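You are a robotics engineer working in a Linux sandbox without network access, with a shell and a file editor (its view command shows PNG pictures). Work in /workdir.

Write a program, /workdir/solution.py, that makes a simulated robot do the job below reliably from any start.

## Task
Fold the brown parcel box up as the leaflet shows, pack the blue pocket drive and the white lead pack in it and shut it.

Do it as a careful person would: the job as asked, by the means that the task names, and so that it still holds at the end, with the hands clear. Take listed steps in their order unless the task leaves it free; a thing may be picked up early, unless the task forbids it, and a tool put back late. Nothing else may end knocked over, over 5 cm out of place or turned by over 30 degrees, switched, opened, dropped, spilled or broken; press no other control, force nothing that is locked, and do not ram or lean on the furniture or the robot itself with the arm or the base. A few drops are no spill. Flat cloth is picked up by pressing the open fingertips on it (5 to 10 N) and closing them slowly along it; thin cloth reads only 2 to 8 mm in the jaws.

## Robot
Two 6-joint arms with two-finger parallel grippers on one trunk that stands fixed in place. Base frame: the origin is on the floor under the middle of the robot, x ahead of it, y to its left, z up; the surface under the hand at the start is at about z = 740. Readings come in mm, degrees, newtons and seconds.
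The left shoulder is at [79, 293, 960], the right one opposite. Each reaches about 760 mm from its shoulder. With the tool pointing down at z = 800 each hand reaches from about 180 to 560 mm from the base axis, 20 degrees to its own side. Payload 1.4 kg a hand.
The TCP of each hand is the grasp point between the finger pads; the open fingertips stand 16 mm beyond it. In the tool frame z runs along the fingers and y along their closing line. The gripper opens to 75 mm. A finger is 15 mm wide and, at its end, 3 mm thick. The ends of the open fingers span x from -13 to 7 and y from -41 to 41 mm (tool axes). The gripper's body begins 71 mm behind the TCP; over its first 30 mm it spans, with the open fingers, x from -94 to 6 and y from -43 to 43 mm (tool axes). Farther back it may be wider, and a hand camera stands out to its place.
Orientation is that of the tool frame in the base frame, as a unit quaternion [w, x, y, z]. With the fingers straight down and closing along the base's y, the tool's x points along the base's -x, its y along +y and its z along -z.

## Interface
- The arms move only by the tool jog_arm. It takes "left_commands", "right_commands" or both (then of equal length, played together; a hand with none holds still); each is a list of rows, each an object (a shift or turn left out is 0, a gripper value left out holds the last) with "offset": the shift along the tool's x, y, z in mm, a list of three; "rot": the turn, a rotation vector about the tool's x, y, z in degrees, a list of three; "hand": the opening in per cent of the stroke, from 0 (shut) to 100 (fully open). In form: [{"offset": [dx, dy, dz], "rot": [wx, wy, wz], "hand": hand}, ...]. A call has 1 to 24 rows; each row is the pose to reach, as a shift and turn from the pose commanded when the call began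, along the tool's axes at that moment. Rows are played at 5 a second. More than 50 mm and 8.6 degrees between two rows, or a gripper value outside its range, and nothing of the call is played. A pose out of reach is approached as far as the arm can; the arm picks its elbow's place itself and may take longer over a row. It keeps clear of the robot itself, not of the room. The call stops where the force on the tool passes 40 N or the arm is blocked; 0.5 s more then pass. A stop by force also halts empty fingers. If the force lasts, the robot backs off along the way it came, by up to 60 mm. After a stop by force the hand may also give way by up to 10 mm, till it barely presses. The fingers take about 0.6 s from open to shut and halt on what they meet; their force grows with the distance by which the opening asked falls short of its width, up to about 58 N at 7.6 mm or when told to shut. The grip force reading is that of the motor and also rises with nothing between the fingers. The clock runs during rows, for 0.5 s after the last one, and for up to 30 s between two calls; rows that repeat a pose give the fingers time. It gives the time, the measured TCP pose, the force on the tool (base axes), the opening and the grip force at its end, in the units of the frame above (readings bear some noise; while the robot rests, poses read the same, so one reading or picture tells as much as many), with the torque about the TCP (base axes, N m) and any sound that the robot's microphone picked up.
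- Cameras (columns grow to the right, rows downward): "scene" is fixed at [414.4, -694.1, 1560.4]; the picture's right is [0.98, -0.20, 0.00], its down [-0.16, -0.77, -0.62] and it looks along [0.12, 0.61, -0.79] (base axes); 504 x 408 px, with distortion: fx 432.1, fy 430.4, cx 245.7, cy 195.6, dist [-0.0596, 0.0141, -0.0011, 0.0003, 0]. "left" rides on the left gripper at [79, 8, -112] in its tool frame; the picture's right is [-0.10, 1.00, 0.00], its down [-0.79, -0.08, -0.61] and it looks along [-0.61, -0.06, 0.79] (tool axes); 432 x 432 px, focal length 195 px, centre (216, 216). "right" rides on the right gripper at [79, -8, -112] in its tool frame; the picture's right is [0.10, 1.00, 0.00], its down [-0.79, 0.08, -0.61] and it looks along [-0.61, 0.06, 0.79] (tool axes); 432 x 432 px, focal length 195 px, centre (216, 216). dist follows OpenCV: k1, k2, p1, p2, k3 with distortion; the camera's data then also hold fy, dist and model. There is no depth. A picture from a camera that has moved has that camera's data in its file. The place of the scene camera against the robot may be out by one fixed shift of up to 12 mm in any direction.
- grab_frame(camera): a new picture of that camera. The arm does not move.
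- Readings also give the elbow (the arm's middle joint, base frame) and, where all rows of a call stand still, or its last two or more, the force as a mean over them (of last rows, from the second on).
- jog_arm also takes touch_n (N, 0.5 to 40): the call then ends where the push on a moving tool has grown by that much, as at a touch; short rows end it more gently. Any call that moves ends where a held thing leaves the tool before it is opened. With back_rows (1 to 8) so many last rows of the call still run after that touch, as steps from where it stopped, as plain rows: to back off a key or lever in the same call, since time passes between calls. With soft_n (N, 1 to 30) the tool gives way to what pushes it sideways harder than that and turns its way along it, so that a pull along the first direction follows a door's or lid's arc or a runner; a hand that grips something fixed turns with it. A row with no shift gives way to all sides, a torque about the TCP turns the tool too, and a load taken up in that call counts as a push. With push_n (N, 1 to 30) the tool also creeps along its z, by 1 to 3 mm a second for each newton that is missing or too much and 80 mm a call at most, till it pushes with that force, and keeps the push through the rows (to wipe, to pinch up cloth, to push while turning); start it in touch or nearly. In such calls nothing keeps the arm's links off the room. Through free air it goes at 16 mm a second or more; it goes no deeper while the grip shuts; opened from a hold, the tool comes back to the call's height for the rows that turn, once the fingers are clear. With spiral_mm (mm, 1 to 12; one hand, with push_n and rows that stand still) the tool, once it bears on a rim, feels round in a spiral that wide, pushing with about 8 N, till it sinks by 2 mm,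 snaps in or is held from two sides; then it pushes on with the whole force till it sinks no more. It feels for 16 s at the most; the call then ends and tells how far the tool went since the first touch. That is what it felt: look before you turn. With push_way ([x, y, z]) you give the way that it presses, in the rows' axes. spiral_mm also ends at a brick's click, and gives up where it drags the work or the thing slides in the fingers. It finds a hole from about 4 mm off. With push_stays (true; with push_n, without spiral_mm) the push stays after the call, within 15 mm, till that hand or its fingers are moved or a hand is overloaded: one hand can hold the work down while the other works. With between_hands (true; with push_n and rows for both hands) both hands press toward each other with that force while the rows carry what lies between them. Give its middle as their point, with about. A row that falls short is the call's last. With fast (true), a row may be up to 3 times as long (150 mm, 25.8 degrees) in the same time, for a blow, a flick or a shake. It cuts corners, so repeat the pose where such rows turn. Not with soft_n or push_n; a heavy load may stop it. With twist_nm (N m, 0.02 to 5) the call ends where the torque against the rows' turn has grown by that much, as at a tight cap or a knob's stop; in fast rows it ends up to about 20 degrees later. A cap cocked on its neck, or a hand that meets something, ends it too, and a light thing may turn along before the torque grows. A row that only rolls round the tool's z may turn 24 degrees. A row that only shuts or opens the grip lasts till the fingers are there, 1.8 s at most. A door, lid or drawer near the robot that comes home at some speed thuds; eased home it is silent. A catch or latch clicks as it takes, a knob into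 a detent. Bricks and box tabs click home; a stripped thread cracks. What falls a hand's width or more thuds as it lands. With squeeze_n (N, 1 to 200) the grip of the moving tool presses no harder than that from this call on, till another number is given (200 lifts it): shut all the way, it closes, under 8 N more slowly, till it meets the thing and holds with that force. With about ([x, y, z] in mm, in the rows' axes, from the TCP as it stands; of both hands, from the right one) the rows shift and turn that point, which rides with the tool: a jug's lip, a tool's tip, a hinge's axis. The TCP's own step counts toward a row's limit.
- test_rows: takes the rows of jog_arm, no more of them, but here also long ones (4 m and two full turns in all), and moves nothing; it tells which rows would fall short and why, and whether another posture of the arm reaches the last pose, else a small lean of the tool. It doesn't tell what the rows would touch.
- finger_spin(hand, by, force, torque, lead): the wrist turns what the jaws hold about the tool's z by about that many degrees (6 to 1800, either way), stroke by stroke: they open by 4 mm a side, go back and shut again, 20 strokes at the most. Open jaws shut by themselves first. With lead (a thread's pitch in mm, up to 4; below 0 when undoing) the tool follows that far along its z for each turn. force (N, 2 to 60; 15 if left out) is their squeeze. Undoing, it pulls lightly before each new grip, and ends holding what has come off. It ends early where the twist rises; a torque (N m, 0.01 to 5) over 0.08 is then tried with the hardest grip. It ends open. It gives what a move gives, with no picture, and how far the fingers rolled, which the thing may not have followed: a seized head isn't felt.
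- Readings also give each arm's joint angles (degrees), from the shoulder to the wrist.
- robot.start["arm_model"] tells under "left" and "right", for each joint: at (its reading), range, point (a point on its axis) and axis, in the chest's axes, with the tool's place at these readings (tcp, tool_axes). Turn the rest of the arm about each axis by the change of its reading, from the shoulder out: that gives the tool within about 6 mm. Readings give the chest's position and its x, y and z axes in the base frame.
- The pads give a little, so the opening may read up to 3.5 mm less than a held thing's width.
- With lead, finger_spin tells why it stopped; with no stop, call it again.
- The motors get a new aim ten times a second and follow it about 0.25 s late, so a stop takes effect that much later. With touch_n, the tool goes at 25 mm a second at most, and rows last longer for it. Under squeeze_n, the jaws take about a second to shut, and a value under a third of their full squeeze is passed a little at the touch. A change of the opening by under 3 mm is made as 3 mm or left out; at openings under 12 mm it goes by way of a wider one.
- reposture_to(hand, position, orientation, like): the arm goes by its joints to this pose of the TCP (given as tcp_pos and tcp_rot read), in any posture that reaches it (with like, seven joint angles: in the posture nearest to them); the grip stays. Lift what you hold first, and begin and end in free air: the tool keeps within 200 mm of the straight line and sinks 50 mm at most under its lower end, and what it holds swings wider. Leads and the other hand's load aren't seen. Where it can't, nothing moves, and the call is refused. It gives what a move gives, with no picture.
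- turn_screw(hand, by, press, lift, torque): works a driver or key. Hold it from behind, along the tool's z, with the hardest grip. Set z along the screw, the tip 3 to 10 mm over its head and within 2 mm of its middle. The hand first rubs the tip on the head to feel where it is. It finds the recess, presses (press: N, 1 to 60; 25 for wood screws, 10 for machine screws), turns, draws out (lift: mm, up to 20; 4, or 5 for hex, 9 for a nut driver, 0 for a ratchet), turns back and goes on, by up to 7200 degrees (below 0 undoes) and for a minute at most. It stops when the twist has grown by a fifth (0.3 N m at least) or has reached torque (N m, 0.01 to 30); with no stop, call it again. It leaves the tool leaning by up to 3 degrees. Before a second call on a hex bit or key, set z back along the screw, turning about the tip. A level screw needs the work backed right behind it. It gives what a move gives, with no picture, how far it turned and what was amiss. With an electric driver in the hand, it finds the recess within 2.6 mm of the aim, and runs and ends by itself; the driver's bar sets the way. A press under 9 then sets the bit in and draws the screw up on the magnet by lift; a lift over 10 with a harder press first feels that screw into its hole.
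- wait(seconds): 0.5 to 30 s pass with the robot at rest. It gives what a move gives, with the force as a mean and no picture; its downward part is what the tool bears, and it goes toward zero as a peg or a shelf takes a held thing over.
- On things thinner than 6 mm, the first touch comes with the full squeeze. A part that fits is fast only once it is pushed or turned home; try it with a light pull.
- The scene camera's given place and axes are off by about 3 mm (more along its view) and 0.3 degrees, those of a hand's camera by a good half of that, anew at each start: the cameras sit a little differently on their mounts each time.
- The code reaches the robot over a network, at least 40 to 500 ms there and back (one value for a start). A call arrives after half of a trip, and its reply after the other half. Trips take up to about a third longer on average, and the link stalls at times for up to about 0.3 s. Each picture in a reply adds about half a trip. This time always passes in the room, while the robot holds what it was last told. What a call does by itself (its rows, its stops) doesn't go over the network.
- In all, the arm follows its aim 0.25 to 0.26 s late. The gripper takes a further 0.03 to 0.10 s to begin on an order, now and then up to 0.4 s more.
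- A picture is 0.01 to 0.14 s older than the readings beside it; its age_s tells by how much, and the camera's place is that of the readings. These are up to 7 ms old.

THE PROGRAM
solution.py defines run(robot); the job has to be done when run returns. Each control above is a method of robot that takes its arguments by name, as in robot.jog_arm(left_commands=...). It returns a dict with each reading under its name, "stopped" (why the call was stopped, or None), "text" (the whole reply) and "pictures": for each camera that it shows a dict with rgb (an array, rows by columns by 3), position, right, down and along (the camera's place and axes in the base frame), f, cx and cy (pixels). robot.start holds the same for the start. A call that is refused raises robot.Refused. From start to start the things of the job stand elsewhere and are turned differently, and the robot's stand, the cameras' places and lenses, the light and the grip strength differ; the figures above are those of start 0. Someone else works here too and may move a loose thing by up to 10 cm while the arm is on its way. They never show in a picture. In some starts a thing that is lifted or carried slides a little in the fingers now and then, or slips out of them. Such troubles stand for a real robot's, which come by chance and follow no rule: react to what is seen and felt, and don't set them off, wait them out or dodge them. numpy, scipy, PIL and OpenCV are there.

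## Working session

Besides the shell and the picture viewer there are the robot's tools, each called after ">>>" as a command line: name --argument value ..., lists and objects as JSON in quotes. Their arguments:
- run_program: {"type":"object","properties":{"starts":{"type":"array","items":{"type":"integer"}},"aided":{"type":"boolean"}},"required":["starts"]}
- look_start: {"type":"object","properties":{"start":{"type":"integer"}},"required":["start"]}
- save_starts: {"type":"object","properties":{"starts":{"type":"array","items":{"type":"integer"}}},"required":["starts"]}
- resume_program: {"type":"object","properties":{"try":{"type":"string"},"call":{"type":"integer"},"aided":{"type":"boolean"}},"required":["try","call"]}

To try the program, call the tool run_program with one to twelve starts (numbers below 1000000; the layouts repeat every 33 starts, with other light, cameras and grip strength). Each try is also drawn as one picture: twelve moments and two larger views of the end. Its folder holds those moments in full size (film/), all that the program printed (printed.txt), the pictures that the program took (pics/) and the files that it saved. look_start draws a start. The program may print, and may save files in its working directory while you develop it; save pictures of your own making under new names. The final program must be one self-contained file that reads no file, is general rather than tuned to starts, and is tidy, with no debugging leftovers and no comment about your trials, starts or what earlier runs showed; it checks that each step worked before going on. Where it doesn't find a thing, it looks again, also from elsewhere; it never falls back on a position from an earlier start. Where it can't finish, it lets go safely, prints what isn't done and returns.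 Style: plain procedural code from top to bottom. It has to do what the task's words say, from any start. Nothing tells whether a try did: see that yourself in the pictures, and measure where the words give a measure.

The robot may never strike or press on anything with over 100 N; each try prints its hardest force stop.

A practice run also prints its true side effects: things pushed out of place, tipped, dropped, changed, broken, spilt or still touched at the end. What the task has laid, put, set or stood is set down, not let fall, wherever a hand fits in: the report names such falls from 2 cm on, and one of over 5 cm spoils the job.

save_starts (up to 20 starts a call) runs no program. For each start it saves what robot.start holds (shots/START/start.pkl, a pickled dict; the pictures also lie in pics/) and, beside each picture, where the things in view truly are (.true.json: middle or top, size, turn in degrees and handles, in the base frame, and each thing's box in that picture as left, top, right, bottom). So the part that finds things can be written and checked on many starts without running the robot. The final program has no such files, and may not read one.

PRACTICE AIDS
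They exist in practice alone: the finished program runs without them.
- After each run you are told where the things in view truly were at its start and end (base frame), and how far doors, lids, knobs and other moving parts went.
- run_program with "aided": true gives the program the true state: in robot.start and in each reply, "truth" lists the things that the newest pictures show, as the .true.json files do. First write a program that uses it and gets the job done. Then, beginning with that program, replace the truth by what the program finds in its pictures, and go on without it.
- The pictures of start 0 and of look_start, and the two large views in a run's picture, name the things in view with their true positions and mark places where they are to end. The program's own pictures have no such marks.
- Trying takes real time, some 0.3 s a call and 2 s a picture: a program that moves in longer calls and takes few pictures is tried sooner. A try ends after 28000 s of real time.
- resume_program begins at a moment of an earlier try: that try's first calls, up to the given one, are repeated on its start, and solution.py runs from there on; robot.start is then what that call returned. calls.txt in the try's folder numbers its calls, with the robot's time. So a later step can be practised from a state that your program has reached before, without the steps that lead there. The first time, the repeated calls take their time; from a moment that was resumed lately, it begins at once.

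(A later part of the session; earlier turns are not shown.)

```bash
cd /workdir; cat f/a_geometry.py f/b_things.py f/d_motion.py
```

```text
"""Folds a parcel box from its flat blank, packs the drive and the lead pack in it and shuts it."""
import re
from contextlib import suppress

import cv2
import numpy as np
from scipy.optimize import least_squares
from scipy.spatial.transform import Rotation

X, Y, Z = np.eye(3)
NONE = np.zeros(3)
HANDS = ('left', 'right')
SIDE = {'left': 1.0, 'right': -1.0}
TABLE = 740.0
TIP = 16.0
OPEN = 75.0

# What is known during a run: the robot, its last reply, the commanded poses, the fitted arms, the things.
S = {}


class Failed(Exception):
    """A step that did not work."""


# ---------------------------------------------------------------- geometry

def sin(degrees):
    return np.sin(np.radians(degrees))


def cos(degrees):
    return np.cos(np.radians(degrees))


def bearing(y, x):
    return np.degrees(np.arctan2(y, x))


def wrapped(degrees):
    return (degrees + 180) % 360 - 180


def dot(a, b):
    return (a * b).sum(-1)


def unit(v):
    return np.asarray(v, float) / (np.linalg.norm(v, axis=-1, keepdims=True) + 1e-12)


def turn(axis, degrees=1.0):
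    return cv2.Rodrigues(np.radians(degrees) * np.asarray(axis, float))[0]


def turn_vector(R):
    return np.degrees(Rotation.from_matrix(R).as_rotvec())


def frame(p=NONE, R=np.eye(3)):
    T = np.eye(4)
    T[:3, :3], T[:3, 3] = R, p
    return T


def inv(T):
    return frame(-T[:3, :3].T @ T[:3, 3], T[:3, :3].T)


def at(T, points):
    return np.asarray(points, float) @ T[:3, :3].T + T[:3, 3]


def blend(A, B, t):
    R = A[:3, :3] @ turn(turn_vector(A[:3, :3].T @ B[:3, :3]), t)
    return frame(A[:3, 3] + t * (B[:3, 3] - A[:3, 3]), R)


def apart(A, B):
    return np.linalg.norm(A[:3, 3] - B[:3, 3]), np.linalg.norm(turn_vector(A[:3, :3].T @ B[:3, :3]))


def on_table(places, flip=1.0):
    """Frames on the table for places (x, y, heading); a flip of -1 mirrors the frame's x."""
    x, y, heading = np.moveaxis(np.asarray(places, float), -1, 0)
    T = np.tile(np.eye(4), x.shape + (1, 1))
    T[..., 0, 0], T[..., 1, 0] = flip * cos(heading), flip * sin(heading)
    T[..., 0, 1], T[..., 1, 1] = -sin(heading), cos(heading)
    T[..., 0, 3], T[..., 1, 3], T[..., 2, 3] = x, y, TABLE
    return T


def lattice(*ranges):
    return np.stack(np.meshgrid(*ranges, indexing='ij'), -1).reshape(-1, len(ranges)).astype(float)


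def around(reach, step):
    return np.arange(-int(reach / step), int(reach / step) + 1) * float(step)


def tool_axes(camera_side, lean=0.0):
    """Axes of a tool that points down, its camera to that side and its top leaning the same way."""
    x = unit(camera_side)
    return turn(np.cross(Z, x), lean) @ np.column_stack([x, np.cross(-Z, x), -Z])


def touch(point, R, gap=0.0, push=NONE, way=X, across=-3.0, jaws=None):
    """A waypoint: of jaws open by gap, the fingertip that lies that way is at the point and pushes so there."""
    point = np.asarray(point, float)
    pose = frame(point - R @ (across, np.sign(R[:, 1] @ way) * gap / 2, TIP), R)
    return dict(pose=pose, jaws=gap if jaws is None else jaws, push=np.asarray(push, float), point=point)


def moved(T, waypoint):
    """The waypoint carried along by T; a mirroring T swaps the fingers."""
    pose = T @ waypoint['pose'] @ np.diag([1, np.sign(np.linalg.det(T)), 1, 1])
    return dict(waypoint, pose=pose, push=T[:3, :3] @ waypoint['push'], point=at(T, waypoint['point']))


def beside(waypoint, shift, jaws=None):
    """The waypoint shifted, with no push."""
    return dict(moved(frame(shift), waypoint), push=NONE, jaws=waypoint['jaws'] if jaws is None else jaws)


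# ---------------------------------------------------------------- the arms

UPPER, FORE, WRIST, FORE_BEND = 264.0, 252.2, 74.0, 103.77
WRIST_IN_TOOL = np.array([-44.0, 0.0, -166.3])
LOW = np.array([-140.0, -88.0, 16.0, -88.0, -88.0, -118.0])
HIGH = np.array([140.0, 118.0, 175.0, 88.0, 88.0, 118.0])
LONGEST, STAND = 514.0, 162.0
TOOL_CORNERS = np.array([(105, 0, -112), (-94, 45, -85), (-94, -45, -85), (0, 70, -60), (0, -70, -60)])

# What is fitted for each arm: joint offsets, shift and tilt of its mount, turn and shift of its camera.
ARM_MEAN = np.array([0, 0.5, 0, 0, 0, 0] + [0, 0, -2] + [0, -1.0] + [0, 0, 0] + [0, 0, 0], float)
ARM_SPREAD = np.array([1.5, 1, 1, 3, 3, 3] + [10, 6, 4] + [0.3, 0.4] + [0.2] * 3 + [1.5] * 3, float)

# Degrees for each N m: what a joint bends unread, and what its motor yields; then its play in degrees.
SAG = np.array([0.03, 0.03, 0.06, 0.2, 0.38, 0.12])
GIVE = np.array([0.22, 0.19, 0.28, 4.4, 4.8, 4.6])
PLAY = np.array([0.0, 0.0, 0.0, 0.1, 0.12, 0.2])


def arm_base(hand):
    return np.array([60.0, 300.0 * SIDE[hand], 960.0])


def chain(hand, q):
    """Points and axes of the six joints, and the tool's pose."""
    out, across, _ = turn(Z, q[0]).T
    rise = np.array([90 - q[1], FORE_BEND - q[1] - q[2], 90 - q[1] - q[2] - q[3]])
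    links = np.outer(cos(rise), out) + np.outer(sin(rise), Z)
    shoulder = arm_base(hand) + 20 * out
    elbow = shoulder + UPPER * links[0]
    knuckle = elbow + FORE * links[1]
    wrist = knuckle + WRIST * links[2]
    hinge = sin(rise[2]) * out - cos(rise[2]) * Z
    R = np.column_stack([hinge, across, links[2]]) @ turn(X, q[4]) @ turn(Z, q[5])
    points = np.array([arm_base(hand), shoulder, elbow, knuckle, wrist, wrist])
    return points, np.array([Z, across, across, across, hinge, R[:, 2]]), frame(wrist - R @ WRIST_IN_TOOL, R)


def joints_for(hand, T):
    """Joint angles for tool poses, and by how many mm the arm could stretch farther."""
    R = T[..., :3, :3]
    wrist = R @ WRIST_IN_TOOL + T[..., :3, 3] - arm_base(hand)
    out = unit(wrist * (1, 1, 0))
    across = np.cross(Z, out)
    lean = np.clip(dot(R[..., 2], across), -0.9999, 0.9999)
    link = unit(R[..., 2] - lean[..., None] * across)
    hinge = np.cross(across, link)
    knuckle = wrist - WRIST * link
    r, h = dot(knuckle, out) - 20, knuckle[..., 2]
    d = np.clip(np.hypot(r, h), 20, UPPER + FORE - 0.01)
    q1 = 90 - bearing(h, r) - np.degrees(np.arccos((UPPER**2 + d**2 - FORE**2) / (2 * UPPER * d)))
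    q2 = np.degrees(np.arccos((d**2 - UPPER**2 - FORE**2) / (2 * UPPER * FORE))) + FORE_BEND - 90
    pitch = wrapped(bearing(link[..., 2], dot(link, out)) + 90) - 90
    q = np.stack([bearing(out[..., 1], out[..., 0]), q1, q2, 90 - q1 - q2 - pitch, -np.degrees(np.arcsin(lean)),
                  bearing(-dot(R[..., 1], hinge), dot(R[..., 0], hinge))], -1)
    return q, LONGEST - np.hypot(r, h)


def joint_errors(hand, q, fit):
    """True minus read joint angles: offsets, and sag and play under the arm's weight."""
    points, axes, T = chain(hand, q)
    centres = np.array([points[0], (points[1] + points[2]) / 2, (points[2] + points[3]) / 2,
                        (points[3] + points[4]) / 2, at(T, (-44, 0, -150)), at(T, (-35, 0, -85))])
    weights = np.triu(np.tile([0.0, 14.7, 9.8, 4.9, 3.9, 6.9], (6, 1)))
    lever = (weights @ centres - weights.sum(1)[:, None] * points) / 1000
    torque = lever[:, 0] * axes[:, 1] - lever[:, 1] * axes[:, 0]
    return fit[:6] + SAG * torque + PLAY * np.tanh(torque / 0.05)


def mount(hand, fit):
    return frame(arm_base(hand) + fit[6:9], turn((*fit[9:11], 0))) @ frame(-arm_base(hand))


def true_pose(hand, read, fit):
    q = joints_for(hand, read)[0]
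    return mount(hand, fit) @ chain(hand, q + joint_errors(hand, q, fit))[2]


def command_for(hand, waypoint):
    """The pose to command so that the soft arm truly stands at the waypoint and pushes as it says."""
    fit = S['fit'][hand]
    back = inv(mount(hand, fit))
    q = joints_for(hand, back @ waypoint['pose'])[0]
    points, axes, _ = chain(hand, q)
    torque = dot(np.cross(at(back, waypoint['point']) - points, waypoint['push']), axes) / 1000
    return chain(hand, np.clip(q - joint_errors(hand, q, fit) + GIVE * torque, LOW, HIGH))[2]


def reach_margin(hand, T):
    """How far true tool poses are from the arm's limits and the robot's stand, in degrees or steps of 3 mm."""
    fit = S['fit'][hand]
    q, stretch = joints_for(hand, inv(mount(hand, fit)) @ T)
    q = q - fit[:6]
    nearest = (T[..., 0, :3] @ TOOL_CORNERS.T).min(-1) + T[..., 0, 3]
    return np.minimum(np.minimum(q - LOW, HIGH - q).min(-1), np.minimum(stretch, nearest - STAND) / 3)


def read_pose(reply, hand):
    w, x, y, z = reply[hand + '_tcp_rot']
    return frame(reply[hand + '_tcp_pos'], Rotation.from_quat([x, y, z, w]).as_matrix())
# ---------------------------------------------------------------- the things

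# The blank in its own frame: x across, y from the front wall to the lid, z up from the table.
CARD, HALF_X, HALF_Y, WALL, EAR_Y = 3.0, 84.0, 81.6, 49.0, 78.3
STRIP, INNER, LID, FLAP, WING_X, WING = 6.7, 46.7, 152.9, 40.0, 79.4, 40.6
MARK = {1: '+', -1: '-'}


def both_halves(half):
    return half + [(-x, y) for x, y in half[::-1]]


def blank_panels():
    """name: (parent, point on the crease, crease axis, outline), parents first."""
    panels = {
        'base': (None, None, None, both_halves([(84, -81.6), (84, 81.6)])),
        'front': ('base', (0, -81.6), -X, both_halves([(84, -130.6), (84, -81.6)])),
        'top': ('front', (0, -130.6), -X, both_halves([(81, -137.3), (81, -130.6)])),
        'inner': ('top', (0, -137.3), -X, both_halves([(28.3, -184), (31.3, -187), (60.8, -187), (63.8, -184),
                                                       (78.1, -184), (81, -137.3)])),
        'back': ('base', (0, 81.6), X, both_halves([(84, 81.6), (84, 130.6)])),
        'lid': ('back', (0, 130.6), X, both_halves([(79.4, 130.6), (79.4, 283.5)])),
        'flap': ('lid', (0, 283.5), X, both_halves([(75, 283.5), (62, 323.5)])),
    }
    for s, mark in MARK.items():
        shapes = {
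            'side': ('base', (84, 0), -s * Y, [(84, -78.3), (133, -78.3), (133, 78.3), (84, 78.3)]),
            'front ear': ('side' + mark, (0, -78.3), -X, [(87.4, -137.8), (120.5, -137.8), (131.1, -119.8),
                                                          (131.1, -78.3), (87.4, -78.3)]),
            'back ear': ('side' + mark, (0, 78.3), X, [(87.4, 78.3), (131.1, 78.3), (131.1, 115.3), (120.8, 134.5),
                                                       (87.4, 134.5)]),
            'wing': ('lid', (79.4, 0), -s * Y, [(79.4, 137), (92, 141.6), (103.3, 152.7), (120, 179.5), (120, 261),
                                                (79.4, 277)]),
        }
        for name, (parent, point, axis, outline) in shapes.items():
            panels[name + mark] = (parent, (s * point[0], point[1]), axis, [(s * x, y) for x, y in outline[::s]])
    return panels


def new_thing(name, colour, thick, panels, holes=()):
    """A thing made of flat panels, with points along their edges and a chart of them at 2 pixels a mm."""
    owner, points, normals = [], [], []
    chart = np.full((1400, 1400), 255, np.uint8)
    outlines = [(k, k, panel[3]) for k, panel in enumerate(panels.values())] + [(0, 255, hole) for hole in holes]
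    for k, ink, outline in outlines:
        corners = np.array([(x, y, 0.0) for x, y in outline])
        cv2.fillPoly(chart, [np.round(corners[:, :2] * 2 + 700).astype(np.int32)], ink)
        for a, b in zip(corners, np.roll(corners, -1, 0)):
            n = int(np.linalg.norm(b - a) / 4 + 0.3)
            owner += [k] * n
            points += [a + (b - a) * (i + 0.5) / n for i in range(n)]
            normals += [np.cross(unit(b - a), Z)] * n
    return dict(name=name, colour=colour, thick=thick, panels=panels, chart=chart, owner=np.array(owner),
                points=np.array(points), normals=np.array(normals), place=None, flip=1.0, floor=0.0,
                angles={part: 0.0 for part in list(panels)[1:]})


def new_box():
    slots = [[(s * x, y) for x, y in [(28.4, -78.2), (28.4, -72.5), (63.6, -72.5), (63.6, -78.2)][::s]] for s in MARK]
    return new_thing('box', 'card', CARD, blank_panels(), slots)


def new_item(name, colour, length, width, height):
    outline = both_halves([(width / 2, -length / 2), (width / 2, length / 2)])
    return dict(new_thing(name, colour, height, {'body': (None, None, None, outline)}), half=np.array([width, length]) / 2)


def pose_of(thing):
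    return on_table(thing['place'], thing['flip'])


def panel_frames(thing, angles):
    """The frames of the panels' mid-planes in the thing's frame, for crease angles in degrees (0 is flat)."""
    frames = {}
    for name, (parent, point, axis, _) in thing['panels'].items():
        if parent is None:
            frames[name] = frame(Z * (thing['floor'] + thing['thick'] / 2))
        else:
            R, p = turn(axis, angles[name]), np.array([*point, 0.0])
            frames[name] = frames[parent] @ frame(p - R @ p, R)
    return np.array(list(frames.values()))


def placed(frames, owner, points):
    return dot(frames[owner, :3, :3], points[:, None]) + frames[owner, :3, 3]


def points_of(thing):
    """Points all over the thing as it is folded now, in its own frame."""
    points = placed(panel_frames(thing, thing['angles']), thing['owner'], thing['points'])
    return np.vstack([points[::5]] + [points[thing['owner'] == k].mean(0) for k in range(len(thing['panels']))])


def cast(thing, frames, eye, rays, panels):
    """Depth and number of the first face of these panels that each ray meets; -1 where it meets none."""
    depth, face = np.full(len(rays), np.inf), np.full(len(rays), -1)
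    for k in panels:
        start, way = at(inv(frames[k]), eye), rays @ frames[k, :3, :3]
        for level in (-thing['thick'] / 2, thing['thick'] / 2):
            t = (level - start[2]) / (way[:, 2] + 1e-9)
            cell = np.clip((start[:2] + t[:, None] * way[:, :2]) * 2 + 700.5, 0, 1399).astype(int)
            met = (t > 0) & (t < depth) & (thing['chart'][cell[:, 1], cell[:, 0]] == k)
            depth[met], face[met] = t[met], k
    return depth, face
# ---------------------------------------------------------------- moving

def call(name, **arguments):
    try:
        reply = getattr(S['robot'], name)(**arguments)
    except S['robot'].Refused as refusal:
        raise Failed(f'a call was refused ({refusal})')
    if name != 'grab_frame':
        S['reply'] = reply
    S['clicks'] += str(reply.get('heard', '')).count('click')
    return reply


def reachable(hand, T):
    q, stretch = joints_for(hand, T)
    return T if stretch > 0 and (LOW < q).all() and (q < HIGH).all() else chain(hand, np.clip(q, LOW, HIGH))[2]


def play(moves, mm=40.0, rest=1, **options):
    """Runs the hands through their lists of (commanded pose, jaws) together, in rows of mm at the most."""
    rows = {hand: [(S['command'][hand], S['jaws'][hand])] for hand in moves}
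    for i in range(max(map(len, moves.values())) + rest):
        legs = {hand: (rows[hand][-1], path[min(i, len(path) - 1)]) for hand, path in moves.items()}
        n = int(max(max(np.divide(apart(a[0], b[0]), (mm, 8.2))) for a, b in legs.values())) + 1
        for hand, (a, b) in legs.items():
            rows[hand] += [(reachable(hand, blend(a[0], b[0], t)), a[1] + t * (b[1] - a[1])) for t in np.arange(1, n + 1) / n]
    rows = {hand: path[1:] for hand, path in rows.items()}
    while all(rows.values()):
        for hand, path in rows.items():
            steps = [(inv(S['command'][hand]) @ T, jaws) for T, jaws in path[:24]]
            options[hand + '_commands'] = [dict(offset=D[:3, 3].tolist(), rot=turn_vector(D[:3, :3]).tolist(),
                                                hand=float(np.clip(100 * jaws / OPEN, 0, 100))) for D, jaws in steps]
        reply = call('jog_arm', **options)
        stop = reply['stopped'] or ''
        short = max([0.0] + [float(n) + 1 for n in re.findall(r'short by ([\d.]+) mm', reply['text'])])
        row = re.search(r'row (\d+)', stop) or re.search(r'as far as the arm can: row (\d+)', reply['text'])
        done = int(row.group(1)) if row else len(steps)
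        S['trail'].append({hand: [(S['command'][hand], S['jaws'][hand])] + path[:max(done - 2, 0) if stop else done]
                           for hand, path in rows.items()})
        for hand, path in rows.items():
            S['command'][hand], S['jaws'][hand] = path[done - 1]
            if stop or short > 10:
                S['command'][hand] = read_pose(reply, hand)
            if stop or short or 'push_n' in options:
                S['adrift'].add(hand)
            rows[hand] = path[done:] or (path[-1:] if stop else [])
        if short > 10:
            raise Failed('a pose was out of reach')
        if stop and 'left the tool' not in stop:
            S['stops'] += 1
            raise Failed(stop)
        if stop and S['carrying']:
            S['trail'] = []
            raise Failed(stop)
        if stop or short and all(rows.values()):
            return play(rows, mm, 0, **options)


def follow(paths, mm=40.0, rest=1, **options):
    """Runs the hands through waypoints given in the box's frame."""
    B = pose_of(S['box'])
    follow_in_room({hand: [moved(B, point) for point in path] for hand, path in paths.items()}, mm, rest, **options)


def follow_in_room(paths, mm=40.0, rest=1, **options):
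    play({hand: [(command_for(hand, point), point['jaws']) for point in path] for hand, path in paths.items()},
         mm, rest, **options)


def anchor(hand):
    """Rows count from the commanded pose, which pushes and stops alter: in free air, sets it anew."""
    reply = S['reply']
    distance, angle = apart(read_pose(reply, hand), S['command'][hand])
    if hand in S['adrift'] or distance > 5 or angle > 1.5:
        S['command'][hand] = read_pose(reply, hand)
        S['adrift'].discard(hand)
        with suppress(Failed):
            call('reposture_to', hand=hand, position=list(reply[hand + '_tcp_pos']),
                 orientation=list(reply[hand + '_tcp_rot']), like=list(reply[hand + '_joint angles']))


def forget_trail(hand):
    for moves in S['trail']:
        moves.pop(hand, None)


def travel(hand, waypoint):
    """Goes through free air to a waypoint in the room: by the joints, and without sinking on the way."""
    for _ in range(2):
        forget_trail(hand)
        anchor(hand)
        ends = [S['command'][hand], command_for(hand, waypoint)]
        if max(apart(*ends)) < 0.5 and S['jaws'][hand] == waypoint['jaws']:
            return
        start, end = (joints_for(hand, T)[0] for T in ends)
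        n = int(max(np.abs(end - start).max() / 6, apart(*ends)[0] / 40)) + 2
        poses = [chain(hand, q)[2] for q in np.linspace(start, end, n)]
        for T, z in zip(poses, np.linspace(ends[0][2, 3], ends[1][2, 3], n)):
            T[2, 3] = max(T[2, 3], z)
        play({hand: [(T, waypoint['jaws']) for T in poses[1:]]}, 49)
    forget_trail(hand)


def go_to(hand, waypoint):
    travel(hand, moved(pose_of(S['box']), waypoint))


def hand_now(hand):
    """The waypoint at which the hand stands."""
    T = true_pose(hand, read_pose(S['reply'], hand), S['fit'][hand])
    return touch(at(T, (-3, 0, TIP)), T[:3, :3], jaws=S['jaws'][hand])


def above(hand, waypoint, height):
    """The waypoint at that height: straight up, or a little toward the shoulder where the arm is stretched."""
    climb, inward = TABLE + height - waypoint['point'][2], unit((arm_base(hand) - waypoint['point']) * (1, 1, 0))
    tops = [beside(waypoint, climb * Z + shift * inward) for shift in (0, 15, 30, 60, 90)]
    return tops[np.minimum(reach_margin(hand, np.array([top['pose'] for top in tops])), 1).argmax()]


def rise(hand, height):
    here = hand_now(hand)
    if here['point'][2] < TABLE + height - 5:
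        follow_in_room({hand: [above(hand, here, height)]}, 30)


def free_height():
    """A height at which a hand passes over all of the box."""
    return max(110.0, points_of(S['box'])[:, 2].max() + 40)


def park(hand):
    spot = touch((300, 380 * SIDE[hand], TABLE + 190), tool_axes((-1, SIDE[hand], 0)), jaws=OPEN)
    if np.linalg.norm(hand_now(hand)['point'] - spot['point']) > 30:
        rise(hand, min(free_height(), 190))
        travel(hand, spot)


def other(hand):
    return HANDS[hand == 'left']


def back_off():
    """After a step went wrong: the hands go back the way they came, till they are in free air again."""
    S['carrying'] = False
    for moves in [moves for moves in S['trail'][::-1] if moves]:
        with suppress(Failed):
            play({hand: rows[::-1] for hand, rows in moves.items()}, 49, 0)
    S['trail'] = []


def until(what, done, act, tries):
    """Acts and looks again till the step is seen to be done."""
    for left in range(tries, -1, -1):
        try:
            S['trail'] = []
            if done():
                return
            if left:
                act()
        except Failed as trouble:
            print(f'{what}: {trouble}.')
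            back_off()
    raise Failed(what + ' did not work')
```

```bash
cd /workdir; cat f/e_look.py f/f_place.py f/z_run.py
```

```text
# ---------------------------------------------------------------- looking

def camera_at(hand, read, fit):
    return true_pose(hand, read, fit) @ S['camera'][hand] @ frame(fit[14:17], turn(fit[11:14]))


def shoot(camera):
    view = new_view(call('grab_frame', camera=camera)['pictures'][camera])
    if camera == 'scene':
        return dict(view, pose=S['camera']['scene'])
    read = view['pose'] @ inv(S['camera'][camera])
    return dict(view, hand=camera, read=read, pose=camera_at(camera, read, S['fit'][camera]))


def view_from(hand, point, side, height):
    """Takes a picture with the fingers over the point and the camera on that side, or from as near as the arm gets."""
    toward = unit((arm_base(hand) - point) * (1, 1, 0))
    options = [touch((*(point + shift * toward)[:2], TABLE + height), tool_axes(unit(side) + swing * toward, lean), jaws=OPEN)
               for shift in (0, 30, 60, 100, 150, 200, -40, -80) for swing in (0, 0.4, 1, 3) for lean in (22, 10, 32)]
    margins = reach_margin(hand, np.array([option['pose'] for option in options]))
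    rise(hand, min(height, free_height()))
    travel(hand, options[np.minimum(margins, 4).argmax()])
    return shoot(hand)


def find_blank():
    """Finds the flat blank with the scene camera, looking again with the arms drawn back where it is not clear."""
    box = S['box']
    for hand in (None,) + HANDS:
        if hand:
            park(hand)
        view = shoot('scene')
        box['place'], match = find_anywhere([view], box)
        if match > 0.4 and fit_outline([view], box, (6, 3, 3))[0] > 0.7:
            return view
    raise Failed('the blank was not found')


def calibration_poses(hand, count):
    """Poses from which the hand's camera sees the blank, as unlike one another in their joint angles as can be."""
    B, options = pose_of(S['box']), []
    for aim, swing, lean, roll, distance in lattice((-110, 0, 110, 210), range(0, 360, 30), (-20, 0, 20, 35),
                                                    (-30, 0, 30), (210, 260)):
        R = turn(Z, swing) @ turn(X, roll) @ tool_axes(X, lean)
        T = frame(at(B, (0, aim, 0)) - R @ (S['camera'][hand][:3, 3] + distance * unit((-0.15, 0, 1))), R)
        if at(T, (0, 0, TIP))[2] > TABLE + 65 and max(T[0, 3] - 20, at(T, WRIST_IN_TOOL)[0]) < min(B[0, 3] + 40, 500):
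            options.append(T)
    options = np.array(options)
    options = options[(reach_margin(hand, options) > 8) & (options[:, 0, 3] > 260)]
    q = joints_for(hand, options)[0] * (2, 1, 1, 1, 1.5, 0.6)
    chosen = [np.linalg.norm(q - q.mean(0), axis=1).argmin()]
    while len(chosen) < count:
        chosen.append(np.linalg.norm(q[:, None] - q[chosen], axis=2).min(1).argmax())
    chosen[1:] = sorted(chosen[1:], key=lambda k: q[k, 5])
    return [touch(at(T, (-3, 0, TIP)), T[:3, :3], jaws=OPEN) for T in options[chosen]]


def sight_blank(view, rough):
    """The blank's pose as the camera sees it, with the weights of its six parts; None where it is not seen well."""
    blank = dict(S['box'])
    search_place([view], blank, 80 if rough else 24, 12 if rough else 4)
    match, (V,), slopes = fit_outline([view], blank, (16, 10, 6, 3, 3) if rough else (8, 4, 3), None, 0.01, (5, 15))
    slopes = slopes[:, 3:]
    if match < 0.8 or len(slopes) < 60:
        return None
    spread, axes = np.linalg.eigh(np.linalg.inv(slopes.T @ slopes) * 0.25 + np.diag([0.1**2] * 3 + [0.5**2] * 3))
    return dict(hand=view['hand'], read=view['read'], V=V, weights=(axes / np.sqrt(spread)).T)


def fit_arms(sightings, rough_place):
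    """Fits both arms' errors and the blank's place to all sightings of it; gives how badly each one fits."""
    spread = np.concatenate([ARM_SPREAD, ARM_SPREAD, (8, 8, 0.5)])
    mean = np.concatenate([ARM_MEAN, ARM_MEAN, rough_place])

    def parts(x):
        values = mean + x * spread
        return dict(left=values[:17], right=values[17:34]), values[34:]

    def misfit(x):
        fits, place = parts(x)
        errors = []
        for one in sightings:
            E = inv(camera_at(one['hand'], one['read'], fits[one['hand']])) @ on_table(place) @ inv(one['V'])
            errors.append(one['weights'] @ np.concatenate([turn_vector(E[:3, :3]), E[:3, 3]]))
        return np.concatenate(errors + [x])

    start = (np.concatenate([S['fit']['left'], S['fit']['right'], S['box']['place']]) - mean) / spread
    result = least_squares(misfit, least_squares(misfit, start, max_nfev=3).x, loss='soft_l1', f_scale=2, max_nfev=8)
    S['fit'], S['box']['place'] = parts(result.x)
    return np.linalg.norm(result.fun[:6 * len(sightings)].reshape(-1, 6), axis=1)


def calibrate():
    """Learns where the hands truly are from pictures of the flat blank, which must lie still meanwhile."""
    box, sightings = S['box'], []
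    find_blank()
    rough_place = box['place']
    for hand in HANDS[::-1]:
        park(other(hand))
        for waypoint in calibration_poses(hand, 8):
            travel(hand, waypoint)
            known = sum(one['hand'] == hand for one in sightings)
            S['views'].append(shoot(hand))
            sighting = sight_blank(S['views'][-1], known < 3)
            if sighting:
                sightings.append(sighting)
                misfits = fit_arms(sightings, rough_place)
        park(hand)
        if sum(one['hand'] == hand for one in sightings) < 5:
            raise Failed(f'the {hand} camera saw too little of the blank')
    blank, view = dict(box, place=rough_place), shoot('scene')
    if fit_outline([view], blank, (6, 3))[0] < 0.6 or np.abs(blank['place'] - rough_place).max() > 4 or misfits.max() > 12:
        raise Failed('the blank was moved')
    S['camera']['scene'] = on_table(box['place']) @ inv(on_table(blank['place'])) @ S['camera']['scene']
    S['views'].append(dict(view, pose=S['camera']['scene']))
    S['calibrated'] = True


def follow_box(views, creases, reach):
    """Updates the box's place and those creases (name: least and greatest angle) from the views, if they fit."""
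    box = dict(S['box'], angles=dict(S['box']['angles']))
    search_place(views, box, reach, reach / 3)
    fit_outline(views, box, (5,), {name: 8.0 if name in creases else 2.0 for name in box['angles']})
    box['angles'] = dict(S['box']['angles'])
    for name, (low, high) in creases.items():
        search_crease(views, box, name, low, high)
    match = fit_outline(views, box, (4, 3), {name: 3.0 if name in creases else 1.5 for name in box['angles']})[0]
    if match > 0.78:
        S['box']['place'] = box['place']
        S['box']['angles'].update({name: box['angles'][name] for name in creases})
    return match > 0.78


def view_of_box(hand, y):
    B = pose_of(S['box'])
    return view_from(hand, at(B, (0, y, 0)), B[:3, 1] * (1 if hand == S['back hand'] else -1), free_height())


def look_at_box(spots, creases=None):
    """Looks from the spots (hand: y on the box); where the box is not found, from farther off and all around."""
    creases = creases or {}
    views = [view_of_box(hand, y) for hand, y in spots.items()]
    if follow_box(views, creases, 32):
        return
    for hand in HANDS:
        park(hand)
    B = pose_of(S['box'])
    views = [shoot('scene')] + [view_from(hand, B[:3, 3] + 170 * SIDE[hand] * Y, SIDE[hand] * Y, 200) for hand in HANDS]
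    search_place(views, S['box'], 130, 45)
    for hand in HANDS:
        park(hand)
    everything = {name: (-5, angle + 20) for name, angle in S['box']['angles'].items() if angle > 5}
    if not follow_box(views[1:] + [view_of_box(hand, y) for hand, y in spots.items()], {**everything, **creases}, 32):
        raise Failed('the box was not made out')


SURVEY = [('left', (420, 330)), ('left', (440, 130)), ('right', (420, -130)), ('right', (420, -400))]


def survey_view(hand, spot):
    return view_from(hand, np.array([*spot, TABLE]), SIDE[hand] * Y, 200)


def spot_item(item, views):
    """Takes the item's place from the view that shows it best, if one does."""
    place, match = max((find_anywhere([view], item) for view in views), key=lambda found: found[1])
    item['place'] = place if match > 0.55 else None
    return match > 0.55


def find_item(item):
    """Looks for an item, on the table or on the card, from one spot after another."""
    for hand, spot in SURVEY[:2] + [('left', (520, 200)), ('left', (330, 230)), ('left', (420, 0))] + SURVEY[2:]:
        park(other(hand))
        views = [survey_view(hand, spot), shoot('scene')]
        if spot_item(item, [dict(view, table=view['table'] + view['card']) for view in views]):
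            return
    raise Failed(f"the {item['name']} was not found")


def survey():
    """Finds the items, and charts how far each cell is from the table's rim and from what stands on the table."""
    for view in S['views']:
        if 'hand' in view:
            view['pose'] = camera_at(view['hand'], view['read'], S['fit'][view['hand']])
    views = []
    for hand, spot in SURVEY:
        park(other(hand))
        views.append(survey_view(hand, spot))
    free = (top_view(S['views'] + views, 'table') > 0.7).astype(np.uint8)
    for item in S['items']:
        if not spot_item(item, views[:2] + S['views'][-1:]):
            find_item(item)
    patches = cv2.connectedComponents(cv2.morphologyEx(free, cv2.MORPH_OPEN, np.ones((5, 5))))[1]
    large = (patches > 0) & (np.bincount(patches.ravel())[patches] > 600)
    top = cv2.fillConvexPoly(np.zeros_like(free), cv2.convexHull(cv2.findNonZero(large.astype(np.uint8))), 1)
    for thing in [S['box']] + S['items']:
        cells = (at(pose_of(thing), thing['points'])[:, :2] - CORNER) / CELL
        for k in range(len(thing['panels'])):
            cv2.fillConvexPoly(free, cv2.convexHull(cells[thing['owner'] == k, ::-1].astype(np.int32)), 1)
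    free = cv2.morphologyEx(cv2.morphologyEx(free, cv2.MORPH_CLOSE, np.ones((9, 9))) & top, cv2.MORPH_OPEN, np.ones((9, 9)))
    patches = cv2.connectedComponents(free)[1]
    free = (patches == np.bincount(patches[free > 0]).argmax()).astype(np.uint8)
    in_front = (free.cumsum(0) == 0) & (free.sum(0) > 25)
    for name, inside in (('footing', free), ('room', free | in_front)):
        inward, outward = (cv2.distanceTransform(part, cv2.DIST_L2, 5) for part in (inside, 1 - inside))
        S[name] = (inward - outward) * CELL
    S['views'] = []


def charted(name, points):
    cell = np.clip((points[..., :2] - CORNER) / CELL + 0.5, 0, np.array(CELLS) - 1).astype(int)
    return S[name][cell[..., 0], cell[..., 1]]
# ---------------------------------------------------------------- where the box has to lie

def spread_over(frames, points):
    return points @ frames[:, :3, :3].transpose(0, 2, 1) + frames[:, None, :3, 3]


def gap_to(item, points):
    """How far points in the room are from the item, seen from above."""
    return (np.abs(at(inv(pose_of(item)), points)[..., :2]) - item['half']).max(-1)


def swept_points(job):
    """Points of the box and of the hands during a job (hand: waypoints), in the box's frame."""
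    points = [points_of(S['box'])]
    for path in job.values():
        for waypoint in path[::3] + path[-1:]:
            tips = [(0, s * (waypoint['jaws'] / 2 + 5), TIP) for s in MARK]
            points.append(at(waypoint['pose'], np.vstack([TOOL_CORNERS, tips])))
    return np.vstack(points)


def job_margins(places, job, items):
    """For each place of the box, the least margin of a job: in reach, in room, and in table under what is pressed."""
    box = S['box']
    B = on_table(places, box['flip'])
    points = swept_points(job)
    spots = spread_over(B, points)
    pressed = [point['point'] for path in job.values() for point in path if point['push'][2] < -7]
    margins = [(charted('room', spots) + 0.3 * points[:, 2] - 6).min(1) / 3,
               (charted('footing', spread_over(B, np.array([NONE, 70 * Y]))).min(1) - 45) / 3]
    margins += [(gap_to(item, spots[:, points[:, 2] < 30]) - 8).min(1) / 3 for item in items if not item['floor']]
    if pressed:
        margins.append(charted('footing', spread_over(B, np.array(pressed))).min(1) / 3 - 2)
    for hand, path in job.items():
        poses = np.array([point['pose'] for point in path[::3] + path[-1:]]) @ np.diag([1, box['flip'], 1, 1])
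        margins.append(reach_margin(hand, B[:, None] @ poses).min(1))
    if len(job) > 1:
        margins.append(15 - np.abs(wrapped(places[:, 2] - 90 - 90 * box['flip'])))
    return np.min(margins, 0)


def place_distance(places, place):
    return np.hypot(np.linalg.norm(places[:, :2] - place[:2], axis=1), 3 * wrapped(places[:, 2] - place[2]))


def square_places(swing):
    return lattice(range(300, 530, 8), range(-300, 110, 12), 90 + 90 * S['box']['flip'] + around(swing, 6))


def choose_home(jobs):
    """The place that best suits all the jobs for two hands; one that is clear of the items if there is such."""
    places = square_places(6)
    places = places[np.abs(places[:, 1]) < 140]
    cost = 0.012 * place_distance(places, np.array([390, -80, 90 + 90 * S['box']['flip']]))
    for items in (S['items'], []):
        margins = np.array([job_margins(places, job, items) for job in jobs])
        best = (np.minimum(margins, 5).mean(0) + np.minimum(margins.min(0), 5) - cost).argmax()
        if margins[:, best].min() > 3:
            break
    S['home'] = places[best]


def drag(options, shift):
    """Presses with the best of the options (hand, waypoint in the room) and slides what lies under the fingers."""
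    def worth(option):
        hand, start = option
        trailing = (at(start['pose'], WRIST_IN_TOOL) - start['point']) @ unit(shift)
        ends = [start, beside(start, shift), beside(start, 70 * Z)]
        return min(reach_margin(hand, np.array([end['pose'] for end in ends])).min(), 6, trailing + 25,
                   charted('footing', np.array([end['point'] for end in ends])).min() / 6)

    hand, start = max(options, key=worth)
    if worth((hand, start)) < 0:
        return None
    park(other(hand))
    rise(hand, free_height())
    travel(hand, beside(start, 70 * Z))
    follow_in_room({hand: [beside(start, z * Z) for z in (10, 2)]}, 20)
    path = [beside(start, 2 * Z)] * 2 + [beside(start, shift + 2 * Z)]
    follow_in_room({hand: path}, 12, push_n=5, push_way=(start['pose'][:3, :3].T @ -Z).tolist())
    rise(hand, 70)
    return hand


def drag_blank(place):
    B, shift = pose_of(S['box']), np.array([*(place - S['box']['place'])[:2], 0])
    options = [(hand, touch(at(B, (x, y, CARD)), tool_axes(side * B[:3, 1], lean), jaws=OPEN))
               for lean in (0, 20) for x in (0, -35, 35) for y in (40, 0, 110, 190, -50)
               for hand in HANDS[::-1] for side in MARK]
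    for share in (1, 0.7, 0.4):
        hand = drag(options, 1.3 * share * shift + 18 * unit(shift))
        if hand:
            S['box']['place'] = S['box']['place'] + share * shift
            return hand
    raise Failed('the blank cannot be reached')


def carry_box(place):
    """Pinches a raised side wall and slides the box by it as far toward the place as the arm reaches."""
    box, options = S['box'], []
    change = np.append((place - box['place'])[:2], wrapped(place[2] - box['place'][2]))
    for share, lean, y, s, out, h in lattice((1, 0.7, 0.4), (0, 20), (0, -25, 25), (1, -1), (1, -1), (1, 0)):
        angle = box['angles']['side' + MARK[s]]
        if angle > 40:
            pinch = touch((s * HALF_X, y, 27), tool_axes(out * Y, lean))
            over = beside(pinch, (30 * s * cos(angle), 0, 0), 38)
            poses = on_table(box['place'] + np.outer(np.linspace(0, share, 8), change), box['flip'])
            path = [moved(B, beside(pinch, 2 * Z)) for B in poses]
            ends = [[moved(B, beside(over, z * Z)) for z in (60, 0)] for B in poses[[0, -1]]]
            margin = reach_margin(HANDS[int(h)], np.array([point['pose'] for point in path + ends[0] + ends[1]])).min()
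            options.append((min(margin, 4) + 3 * share, margin, HANDS[int(h)], share, path, ends))
    _, margin, hand, share, path, ends = max(options, key=lambda option: option[0])
    if margin < 0:
        raise Failed('the box cannot be reached')
    park(other(hand))
    rise(hand, free_height())
    travel(hand, beside(ends[0][0], Z * (free_height() - 100)))
    follow_in_room({hand: ends[0]}, 25)
    follow_in_room({hand: [beside(path[0], -2 * Z)]}, 10, 2, squeeze_n=200)
    follow_in_room({hand: path + [beside(path[-1], -2 * Z)]}, 20)
    box['place'] = box['place'] + share * change
    follow_in_room({hand: [beside(path[-1], -2 * Z, 8), ends[1][1], ends[1][1], ends[1][0]]}, 25)
    return hand


def ready_for(jobs):
    """Moves the box, if need be, to where one of these jobs can be done, and gives that job's number."""
    box = S['box']
    for moves in range(6):
        here = [job_margins(box['place'][None], job, S['items'])[0] for job in jobs]
        if max(here) >= 1.5:
            break
        walls = max(box['angles']['side+'], box['angles']['side-']) > 40
        places = square_places(30) if walls else lattice(range(290, 530, 8), range(-340, 110, 12), box['place'][2:])
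        margins = np.max([job_margins(places, job, S['items']) for job in jobs], 0)
        cost = 0.012 * place_distance(places, S['home']) + 0.006 * place_distance(places, box['place'])
        best = (np.minimum(margins, 6) + 2 * np.minimum(margins, 2.5) - cost).argmax()
        if margins[best] < max(here) + 1 or moves == 5 or moves and place_distance(places, box['place'])[best] < 9:
            break
        hand = carry_box(places[best]) if walls else drag_blank(places[best])
        look_at_box({hand: 90 * outward(hand)[1]})
    if max(here) < -3:
        raise Failed('there is no place where the hands reach the box')
    return int(np.minimum(here, 2).argmax())


def outward(hand):
    """The way from the box to that hand's side of it, in the box's frame."""
    return Y if hand == S['back hand'] else -Y
# ---------------------------------------------------------------- the job

def begin(robot):
    cameras = {name: new_view(picture)['pose'] for name, picture in robot.start['pictures'].items()}
    poses = {hand: read_pose(robot.start, hand) for hand in HANDS}
    S.clear()
    S.update(robot=robot, reply=robot.start, command=poses, jaws={hand: OPEN for hand in HANDS},
             fit={hand: ARM_MEAN for hand in HANDS}, camera={hand: inv(poses[hand]) @ cameras[hand] for hand in HANDS},
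             box=new_box(), views=[], trail=[], adrift=set(), clicks=0, stops=0, carrying=False, calibrated=False,
             items=[new_item('lead pack', 'white', 100, 50, 20), new_item('pocket drive', 'blue', 98, 54, 17)])
    S['camera']['scene'] = cameras['scene']


def look_around():
    until('Calibrating the arms', lambda: S['calibrated'], calibrate, 3)
    survey()
    S['box']['flip'] = 1.0 if cos(S['box']['place'][2]) < 0 else -1.0
    S['front hand'], S['back hand'] = HANDS[::int(S['box']['flip'])]


def clear_the_table():
    jobs = [ear_needs(end, s) for end in MARK for s in MARK] + [front_needs()]
    choose_home(jobs)
    zone = np.vstack([swept_points(job) for job in jobs])
    zone = at(on_table(S['home'], S['box']['flip']), zone[zone[:, 2] < 30])
    for item in sorted(S['items'], key=lambda item: item['place'][0]):
        set_aside(item, zone)


def fold_sides():
    fold_alone('side-', 81.5, 14)
    fold_alone('side+', 81.5, 14)


def fold_ears():
    for end in (-1, 1):
        for s in (1, -1):
            fold_ear(end, s)


def fold_flap_and_wings():
    fold_alone('flap', 44, 10)
    fold_alone('wing+', 88.5, 14)
    fold_alone('wing-', 88.5, 14)


def pack_items():
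    for item, s in zip(S['items'], (-1, 1)):
        pack_item(item, s)


STEPS = [look_around, clear_the_table, fold_sides, fold_ears, fold_front, fold_flap_and_wings, raise_back, pack_items,
         shut_lid]


def run(robot):
    begin(robot)
    for k, step in enumerate(STEPS):
        try:
            step()
        except Failed as trouble:
            print(f'Stopped: {trouble}. Not done:', ', '.join(left.__name__.replace('_', ' ') for left in STEPS[k:]))
            break
    else:
        print('The box is folded, packed and shut.')
    for hand in HANDS:
        with suppress(Failed):
            park(hand)
```

```bash
cd /workdir; cat f/x_dev.py f/x_e6.py; cat so2.py grepc.py cl.py mk.py; ls runs | tail -24
```

```text
# ---- dev hooks (not part of the final program)
import sys,pickle,time,zlib,base64,traceback,os
np.set_printoptions(suppress=True,linewidth=220,precision=1)
_f=open('out.txt','w');_p=print
def print(*a): _p(*a,file=_f,flush=True)
SHORT={'right side':'side+','left side':'side-','right front ear':'front ear+','left front ear':'front ear-','right back ear':'back ear+','left back ear':'back ear-','front wall':'front','wall top':'top','inner wall':'inner','back wall':'back','lid':'lid','lid flap':'flap','right lid wing':'wing+','left lid wing':'wing-'}
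D=dict(looks=[],n=0,calls=[],shots=[],A={},P={},off=np.zeros(3))
def _truth(r):
    for t in r.get('truth') or []:
        if 'now' in t:
            n=SHORT.get(t['name'][17:],t['name'])
            D['A'][n]=t['now']
        elif 'centre' in t: D['P'][t['name']]=np.array([*t['centre'][:2],t['yaw'],t['centre'][2]-740,t.get('tilt',0)])
def TA():
    sw=str.maketrans('+-','-+') if S['box']['flip']<0 else {}
    return {k.translate(sw):v for k,v in D['A'].items()}
def ab(n): return n.replace('front ear','fe').replace('back ear','be').replace('side','s').replace('wing','w').replace('front','F').replace('inner','I').replace('top','T').replace('back','B').replace('lid','L').replace('flap','fl')
def state_line(only=None): return ' '.join(f'{ab(k)}{v:.0f}' if k[-1] not in '+-' else f'{ab(k)}:{v:.0f}' for k,v in sorted(TA().items()) if abs(v)>1.5 and (only is None or only(k)))
_call=call
def call(name,**a):
    r=_call(name,**a);D['n']+=1;_truth(r)
    if name=='grab_frame':
        D['shots'].append(dict(n=D['n'],cam=a['camera'],pic=r['pictures'][a['camera']],A=TA(),P=dict(D['P']),fit=dict(S['fit']),camera=dict(S['camera']),place=S['box']['place'],angles=dict(S['box']['angles']),flip=S['box']['flip']))
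    else:
        fr=sys._getframe(1);who=[]
        while fr:
            if fr.f_code.co_name not in('play','follow','follow_in_room','until','<lambda>','run','<listcomp>','<dictcomp>','_run','w'): who.append(fr.f_code.co_name+':'+str(fr.f_lineno))
            if fr.f_code.co_name=='run': break
            fr=fr.f_back
        B=pose_of(S['box']) if S['box']['place'] is not None else np.eye(4);tips={}
        for h in HANDS:
            if h+'_commands' in a: tips[h]=(at(inv(B),hand_now(h)['point']),B[:3,:3].T@r[h+'_contact_force'],r[h+'_finger_gap'],r[h+'_grasp_force'])
        odd=[l[:200] for l in r['text'].split('\n') if 'reach' in l or 'stopped' in l or 'heard' in l]
        D['calls'].append(dict(n=D['n'],t=r['time_s'],who=who[:3],tips=tips,A=TA(),P=dict(D['P']),odd=odd,place=S['box']['place']))
        if odd: print('  !!',D['n'],who[:2],odd)
    return r
def perr(thing,name,half=False):
    if name not in D['P']: return ''
    e=thing['place']-D['P'][name][:3]
    e[2]=wrapped(2*(e[2]-90))/2 if half else wrapped(e[2])
    return e
_shoot=shoot
def shoot(c):
    v=_shoot(c);v['n']=D['n'];return v
_follow_box=follow_box
def follow_box(views,creases,reach):
    b=S['box'];D['looks'].append(dict(n=[v['n'] for v in views],creases=dict(creases),reach=reach,place=b['place'],angles=dict(b['angles']),flip=b['flip'],off=D['off'],A=TA(),P=dict(D['P'])))
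    ok=_follow_box(views,creases,reach);A=TA()
    print(D['n'],'t%.0f'%S['reply']['time_s'],'look' if ok else 'LOOK FAILED',b['place'].round().astype(int),'err',perr(b,'brown parcel box')-D['off'] if A else '',' '.join(f"{ab(k)}={b['angles'][k]:.0f}({A.get(k,0):.0f})" for k in creases))
    return ok
_fit_arms=fit_arms
def fit_arms(s,r):
    D['mis']=_fit_arms(s,r);D['sight']=s;return D['mis']
_calibrate=calibrate
def calibrate():
    try: _calibrate()
    finally:
        if D['P']: D['off']=perr(S['box'],'brown parcel box')
        print('calibrated t',S['reply']['time_s'],'off',D['off'],'n',''.join(o['hand'][0] for o in D.get('sight',[])),'mis',D.get('mis',np.zeros(1)).round())
def save_state(k):
    st={key:v for key,v in S.items() if key not in('robot','reply','views','trail')}
    pickle.dump(dict(S=st,k=k,n=D['n'],off=D['off'],t=S['reply']['time_s']),open(f'state{k}.pkl','wb'))
def run(robot):
    RESUME,AT=min(RESUMES,key=lambda r:abs(r[0]-robot.start['time_s']))[1:] if RESUMES else (None,None)
    if RESUME: robot.start=robot.wait(seconds=.5);S.update(robot=robot,reply=robot.start,views=[])
    else: begin(robot)
    _truth(robot.start);k0=0;t0=time.time()
    try:
        if RESUME:
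            R=pickle.loads(zlib.decompress(base64.b64decode(RESUME)));S.update(R['S']);S.setdefault('adrift',set());S.setdefault('stops',0);S['trail']=[];k0=R['k'];D['n']=R['n']+1;D['off']=R['off']
            if AT:
                D['n']=AT[0]+1;S['box']['place']=np.array(AT[1][:3])+D['off'];S['box']['angles'].update({k:v for k,v in AT[2].items() if k in S['box']['angles']});S['box']['place'][2]=S['box']['place'][2]%360 if S['box']['flip']>0 else S['box']['place'][2]
                S['command']={h:read_pose(robot.start,h) for h in HANDS};S['jaws']={h:min(robot.start[h+'_finger_gap'],75) for h in HANDS}
                if AT[3] is not None: k0=AT[3]
        for k,step in enumerate(STEPS):
            if k<k0: continue
            if k>=STOP: break
            save_state(k);print('==',k,step.__name__,'call',D['n'],'t',S['reply']['time_s'],state_line());step()
        else: k+=1;[park(h) for h in HANDS]
        save_state(k);print('END t',S['reply']['time_s'],state_line(),{n[:5]:p for n,p in D['P'].items()})
    except Exception:
        e=sys.exc_info()[1];print('FAILED',e if isinstance(e,Failed) else traceback.format_exc()[-900:],state_line())
    print('real',round(time.time()-t0))
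    pickle.dump(D['shots'],open('shots.pkl','wb'));pickle.dump(D['calls'],open('calls.pkl','wb'));pickle.dump(D['looks'],open('looks.pkl','wb'))
_lm=lid_moves;_sl=shut_lid
def lid_moves():
    global TUCK
    TUCK=80. if D.get('spoil') and S['box']['angles']['lid']<18 else 118.
    return _lm()
def shut_lid():
    D['spoil']=int(abs(S['robot'].start['left_tcp_pos'][0])*10+.5)%3==0;print('spoil',D['spoil']);_sl()
STEPS[8]=shut_lid
# so2.py RUNPREFIX [from step]: shorter: only stage headers, troubles and the last look before each
import sys,glob,re
k0=int(sys.argv[2]) if sys.argv[2:] else 99
for d in sorted(glob.glob(f'runs/{sys.argv[1]}*')):
    print('##',d[5:]);out=[];k=0;cnt=0
    for l in open(d+'/out.txt'):
        l=l.rstrip();m=re.match(r'(\d+) t(\d+) look \[(.*?)\] err \[(.*?)\] ?(.*)',l)
        if l.startswith('calibrated') or l.startswith('== 0') or l.startswith('real') or 'left the tool' in l and '!!' in l: continue
        if l.startswith('=='):
            k=int(l.split()[1]);w=l.split();out.append(f' |{k}@{w[4]},t{float(w[6]):.0f}');continue
        if m:
            e=max(abs(float(x)) for x in m[4].split());p=','.join(m[3].split())
            if k>=k0 or e>4: out.append(f"{m[1]}[{p}]{'E%.0f'%e if e>2.5 else ''} {m[5]}".rstrip()+';')
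        elif '!!' in l:
            m=re.match(r"\s*!! (\d+) \['(.*?)'.*?\] \[(.*)",l);t=re.sub(r"the force on the tool passed its limit at 40 N.*","40N",m[3])
            out.append(f"!{m[1]} {m[2].split(':')[0]} {t[1:70]}".replace("stopped in ","").replace(" hand","").replace("heard: ",""))
        elif '40 N' in l: continue
        else: out.append('\n'+l[:230]+'\n')
    print(re.sub(r'\n\s*\n','\n',' '.join(out)).strip())
# grepc.py RUNGLOB who-substring keys...
import sys,glob,pickle,numpy as np
def v(x): return '('+','.join(f'{t:.0f}' for t in x)+')'
for d in sorted(glob.glob(f"runs/{sys.argv[1]}*")):
    print(d[5:]);k=0
    for c in pickle.load(open(d+'/calls.pkl','rb')):
        if any(c['who'][0].startswith(w) and '<'.join(c['who']).find(sys.argv[2].split('<')[-1])>=0 for w in sys.argv[2].split('<')[0].split(',')):
            k+=1
            if k<=int(sys.argv[3]): print(' ',c['n'],c['who'][0],' '.join(f"{h[0]}{v(t[0])} F{v(t[1])} g{t[2]:.0f}" for h,t in c['tips'].items()),'/'.join(f"{c['A'].get(k,0):.0f}" for k in sys.argv[4:]),'click' if 'click' in str(c['odd']) else '','STOP' if 'limit' in str(c['odd']) else '')
# cl.py RUNPREFIX n0 n1 : list calls
import sys,glob,pickle,numpy as np
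np.set_printoptions(suppress=True,linewidth=220,precision=0)
d=(glob.glob(f"runs/{sys.argv[1]}") or glob.glob(f"runs/{sys.argv[1]}*"))[0];C=pickle.load(open(d+'/calls.pkl','rb'));a,b=int(sys.argv[2]),int(sys.argv[3]);keys=sys.argv[4:] 
def v(x): return '('+','.join(f'{t:.0f}' for t in x)+')'
for c in C:
    if a<=c['n']<=b:
        print(c['n'],'t%.0f'%c['t'],'<'.join(c['who'][:2]),' '.join(f"{h[0]} tip{v(t[0])} F{v(t[1])} g{t[2]:.0f}/{t[3]:.0f}" for h,t in c['tips'].items()),' '.join(f"{k}={c['A'].get(k,0):.0f}" for k in keys),v(c['P']['brown parcel box']) if 'brown parcel box' in c['P'] else '',*c['odd'])
# mk.py [final] [stop=K] [res=RUNDIR:K[:CALL[:STEP]],...] [extra=NAME]: build solution.py from f/
import sys,glob,pickle,zlib,base64,py_compile,re
a=dict(x.split('=') if '=' in x else (x,1) for x in sys.argv[1:])
parts=[p for p in sorted(glob.glob('/workdir/f/*.py')) if '/x_' not in p]
s='\n\n\n'.join(open(p).read().rstrip() for p in parts)+'\n'
if 'final' not in a:
    RS=[]
    for spec in a['res'].split(',') if 'res' in a else []:
        d,k,*more=spec.split(':');d=(glob.glob(f'/workdir/runs/{d}') or glob.glob(f'/workdir/runs/{d}*'))[0]
        raw=open(f'{d}/state{k}.pkl','rb').read();st=pickle.loads(raw);AT=None;t=st['t'];n=st['n']
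        if more:
            n=int(more[0]);c=[c for c in pickle.load(open(d+'/calls.pkl','rb')) if c['n']<=n][-1];t=c['t']
            AT=(n,c['P']['brown parcel box'].tolist(),{k:float(v) for k,v in c['A'].items()},int(more[1]) if more[1:] else None)
        print('resume',d.split('/')[-1],'call',n,'t',t,[l for l in open(d+'/calls.txt') if l.startswith(f"{n} ")])
        RS.append((t,base64.b64encode(zlib.compress(raw)).decode(),AT))
    s+='\n\n'+open('/workdir/f/x_dev.py').read()+f"\nSTOP={a.get('stop',99)}\nRESUMES={RS!r}\n"
    if 'extra' in a: s+=open(f"/workdir/f/x_{a['extra']}.py").read()
open('/workdir/solution.py','w').write(s);py_compile.compile('/workdir/solution.py',doraise=True)
070_start22
070_start3
071_start3
072_start3
073_start33
073_start34
073_start35
073_start41
073_start49
073_start53
073_start55
073_start58
074_start33
074_start37
074_start38
074_start39
074_start40
074_start41
074_start42
074_start43
074_start44
074_start45
074_start53
074_start55
```

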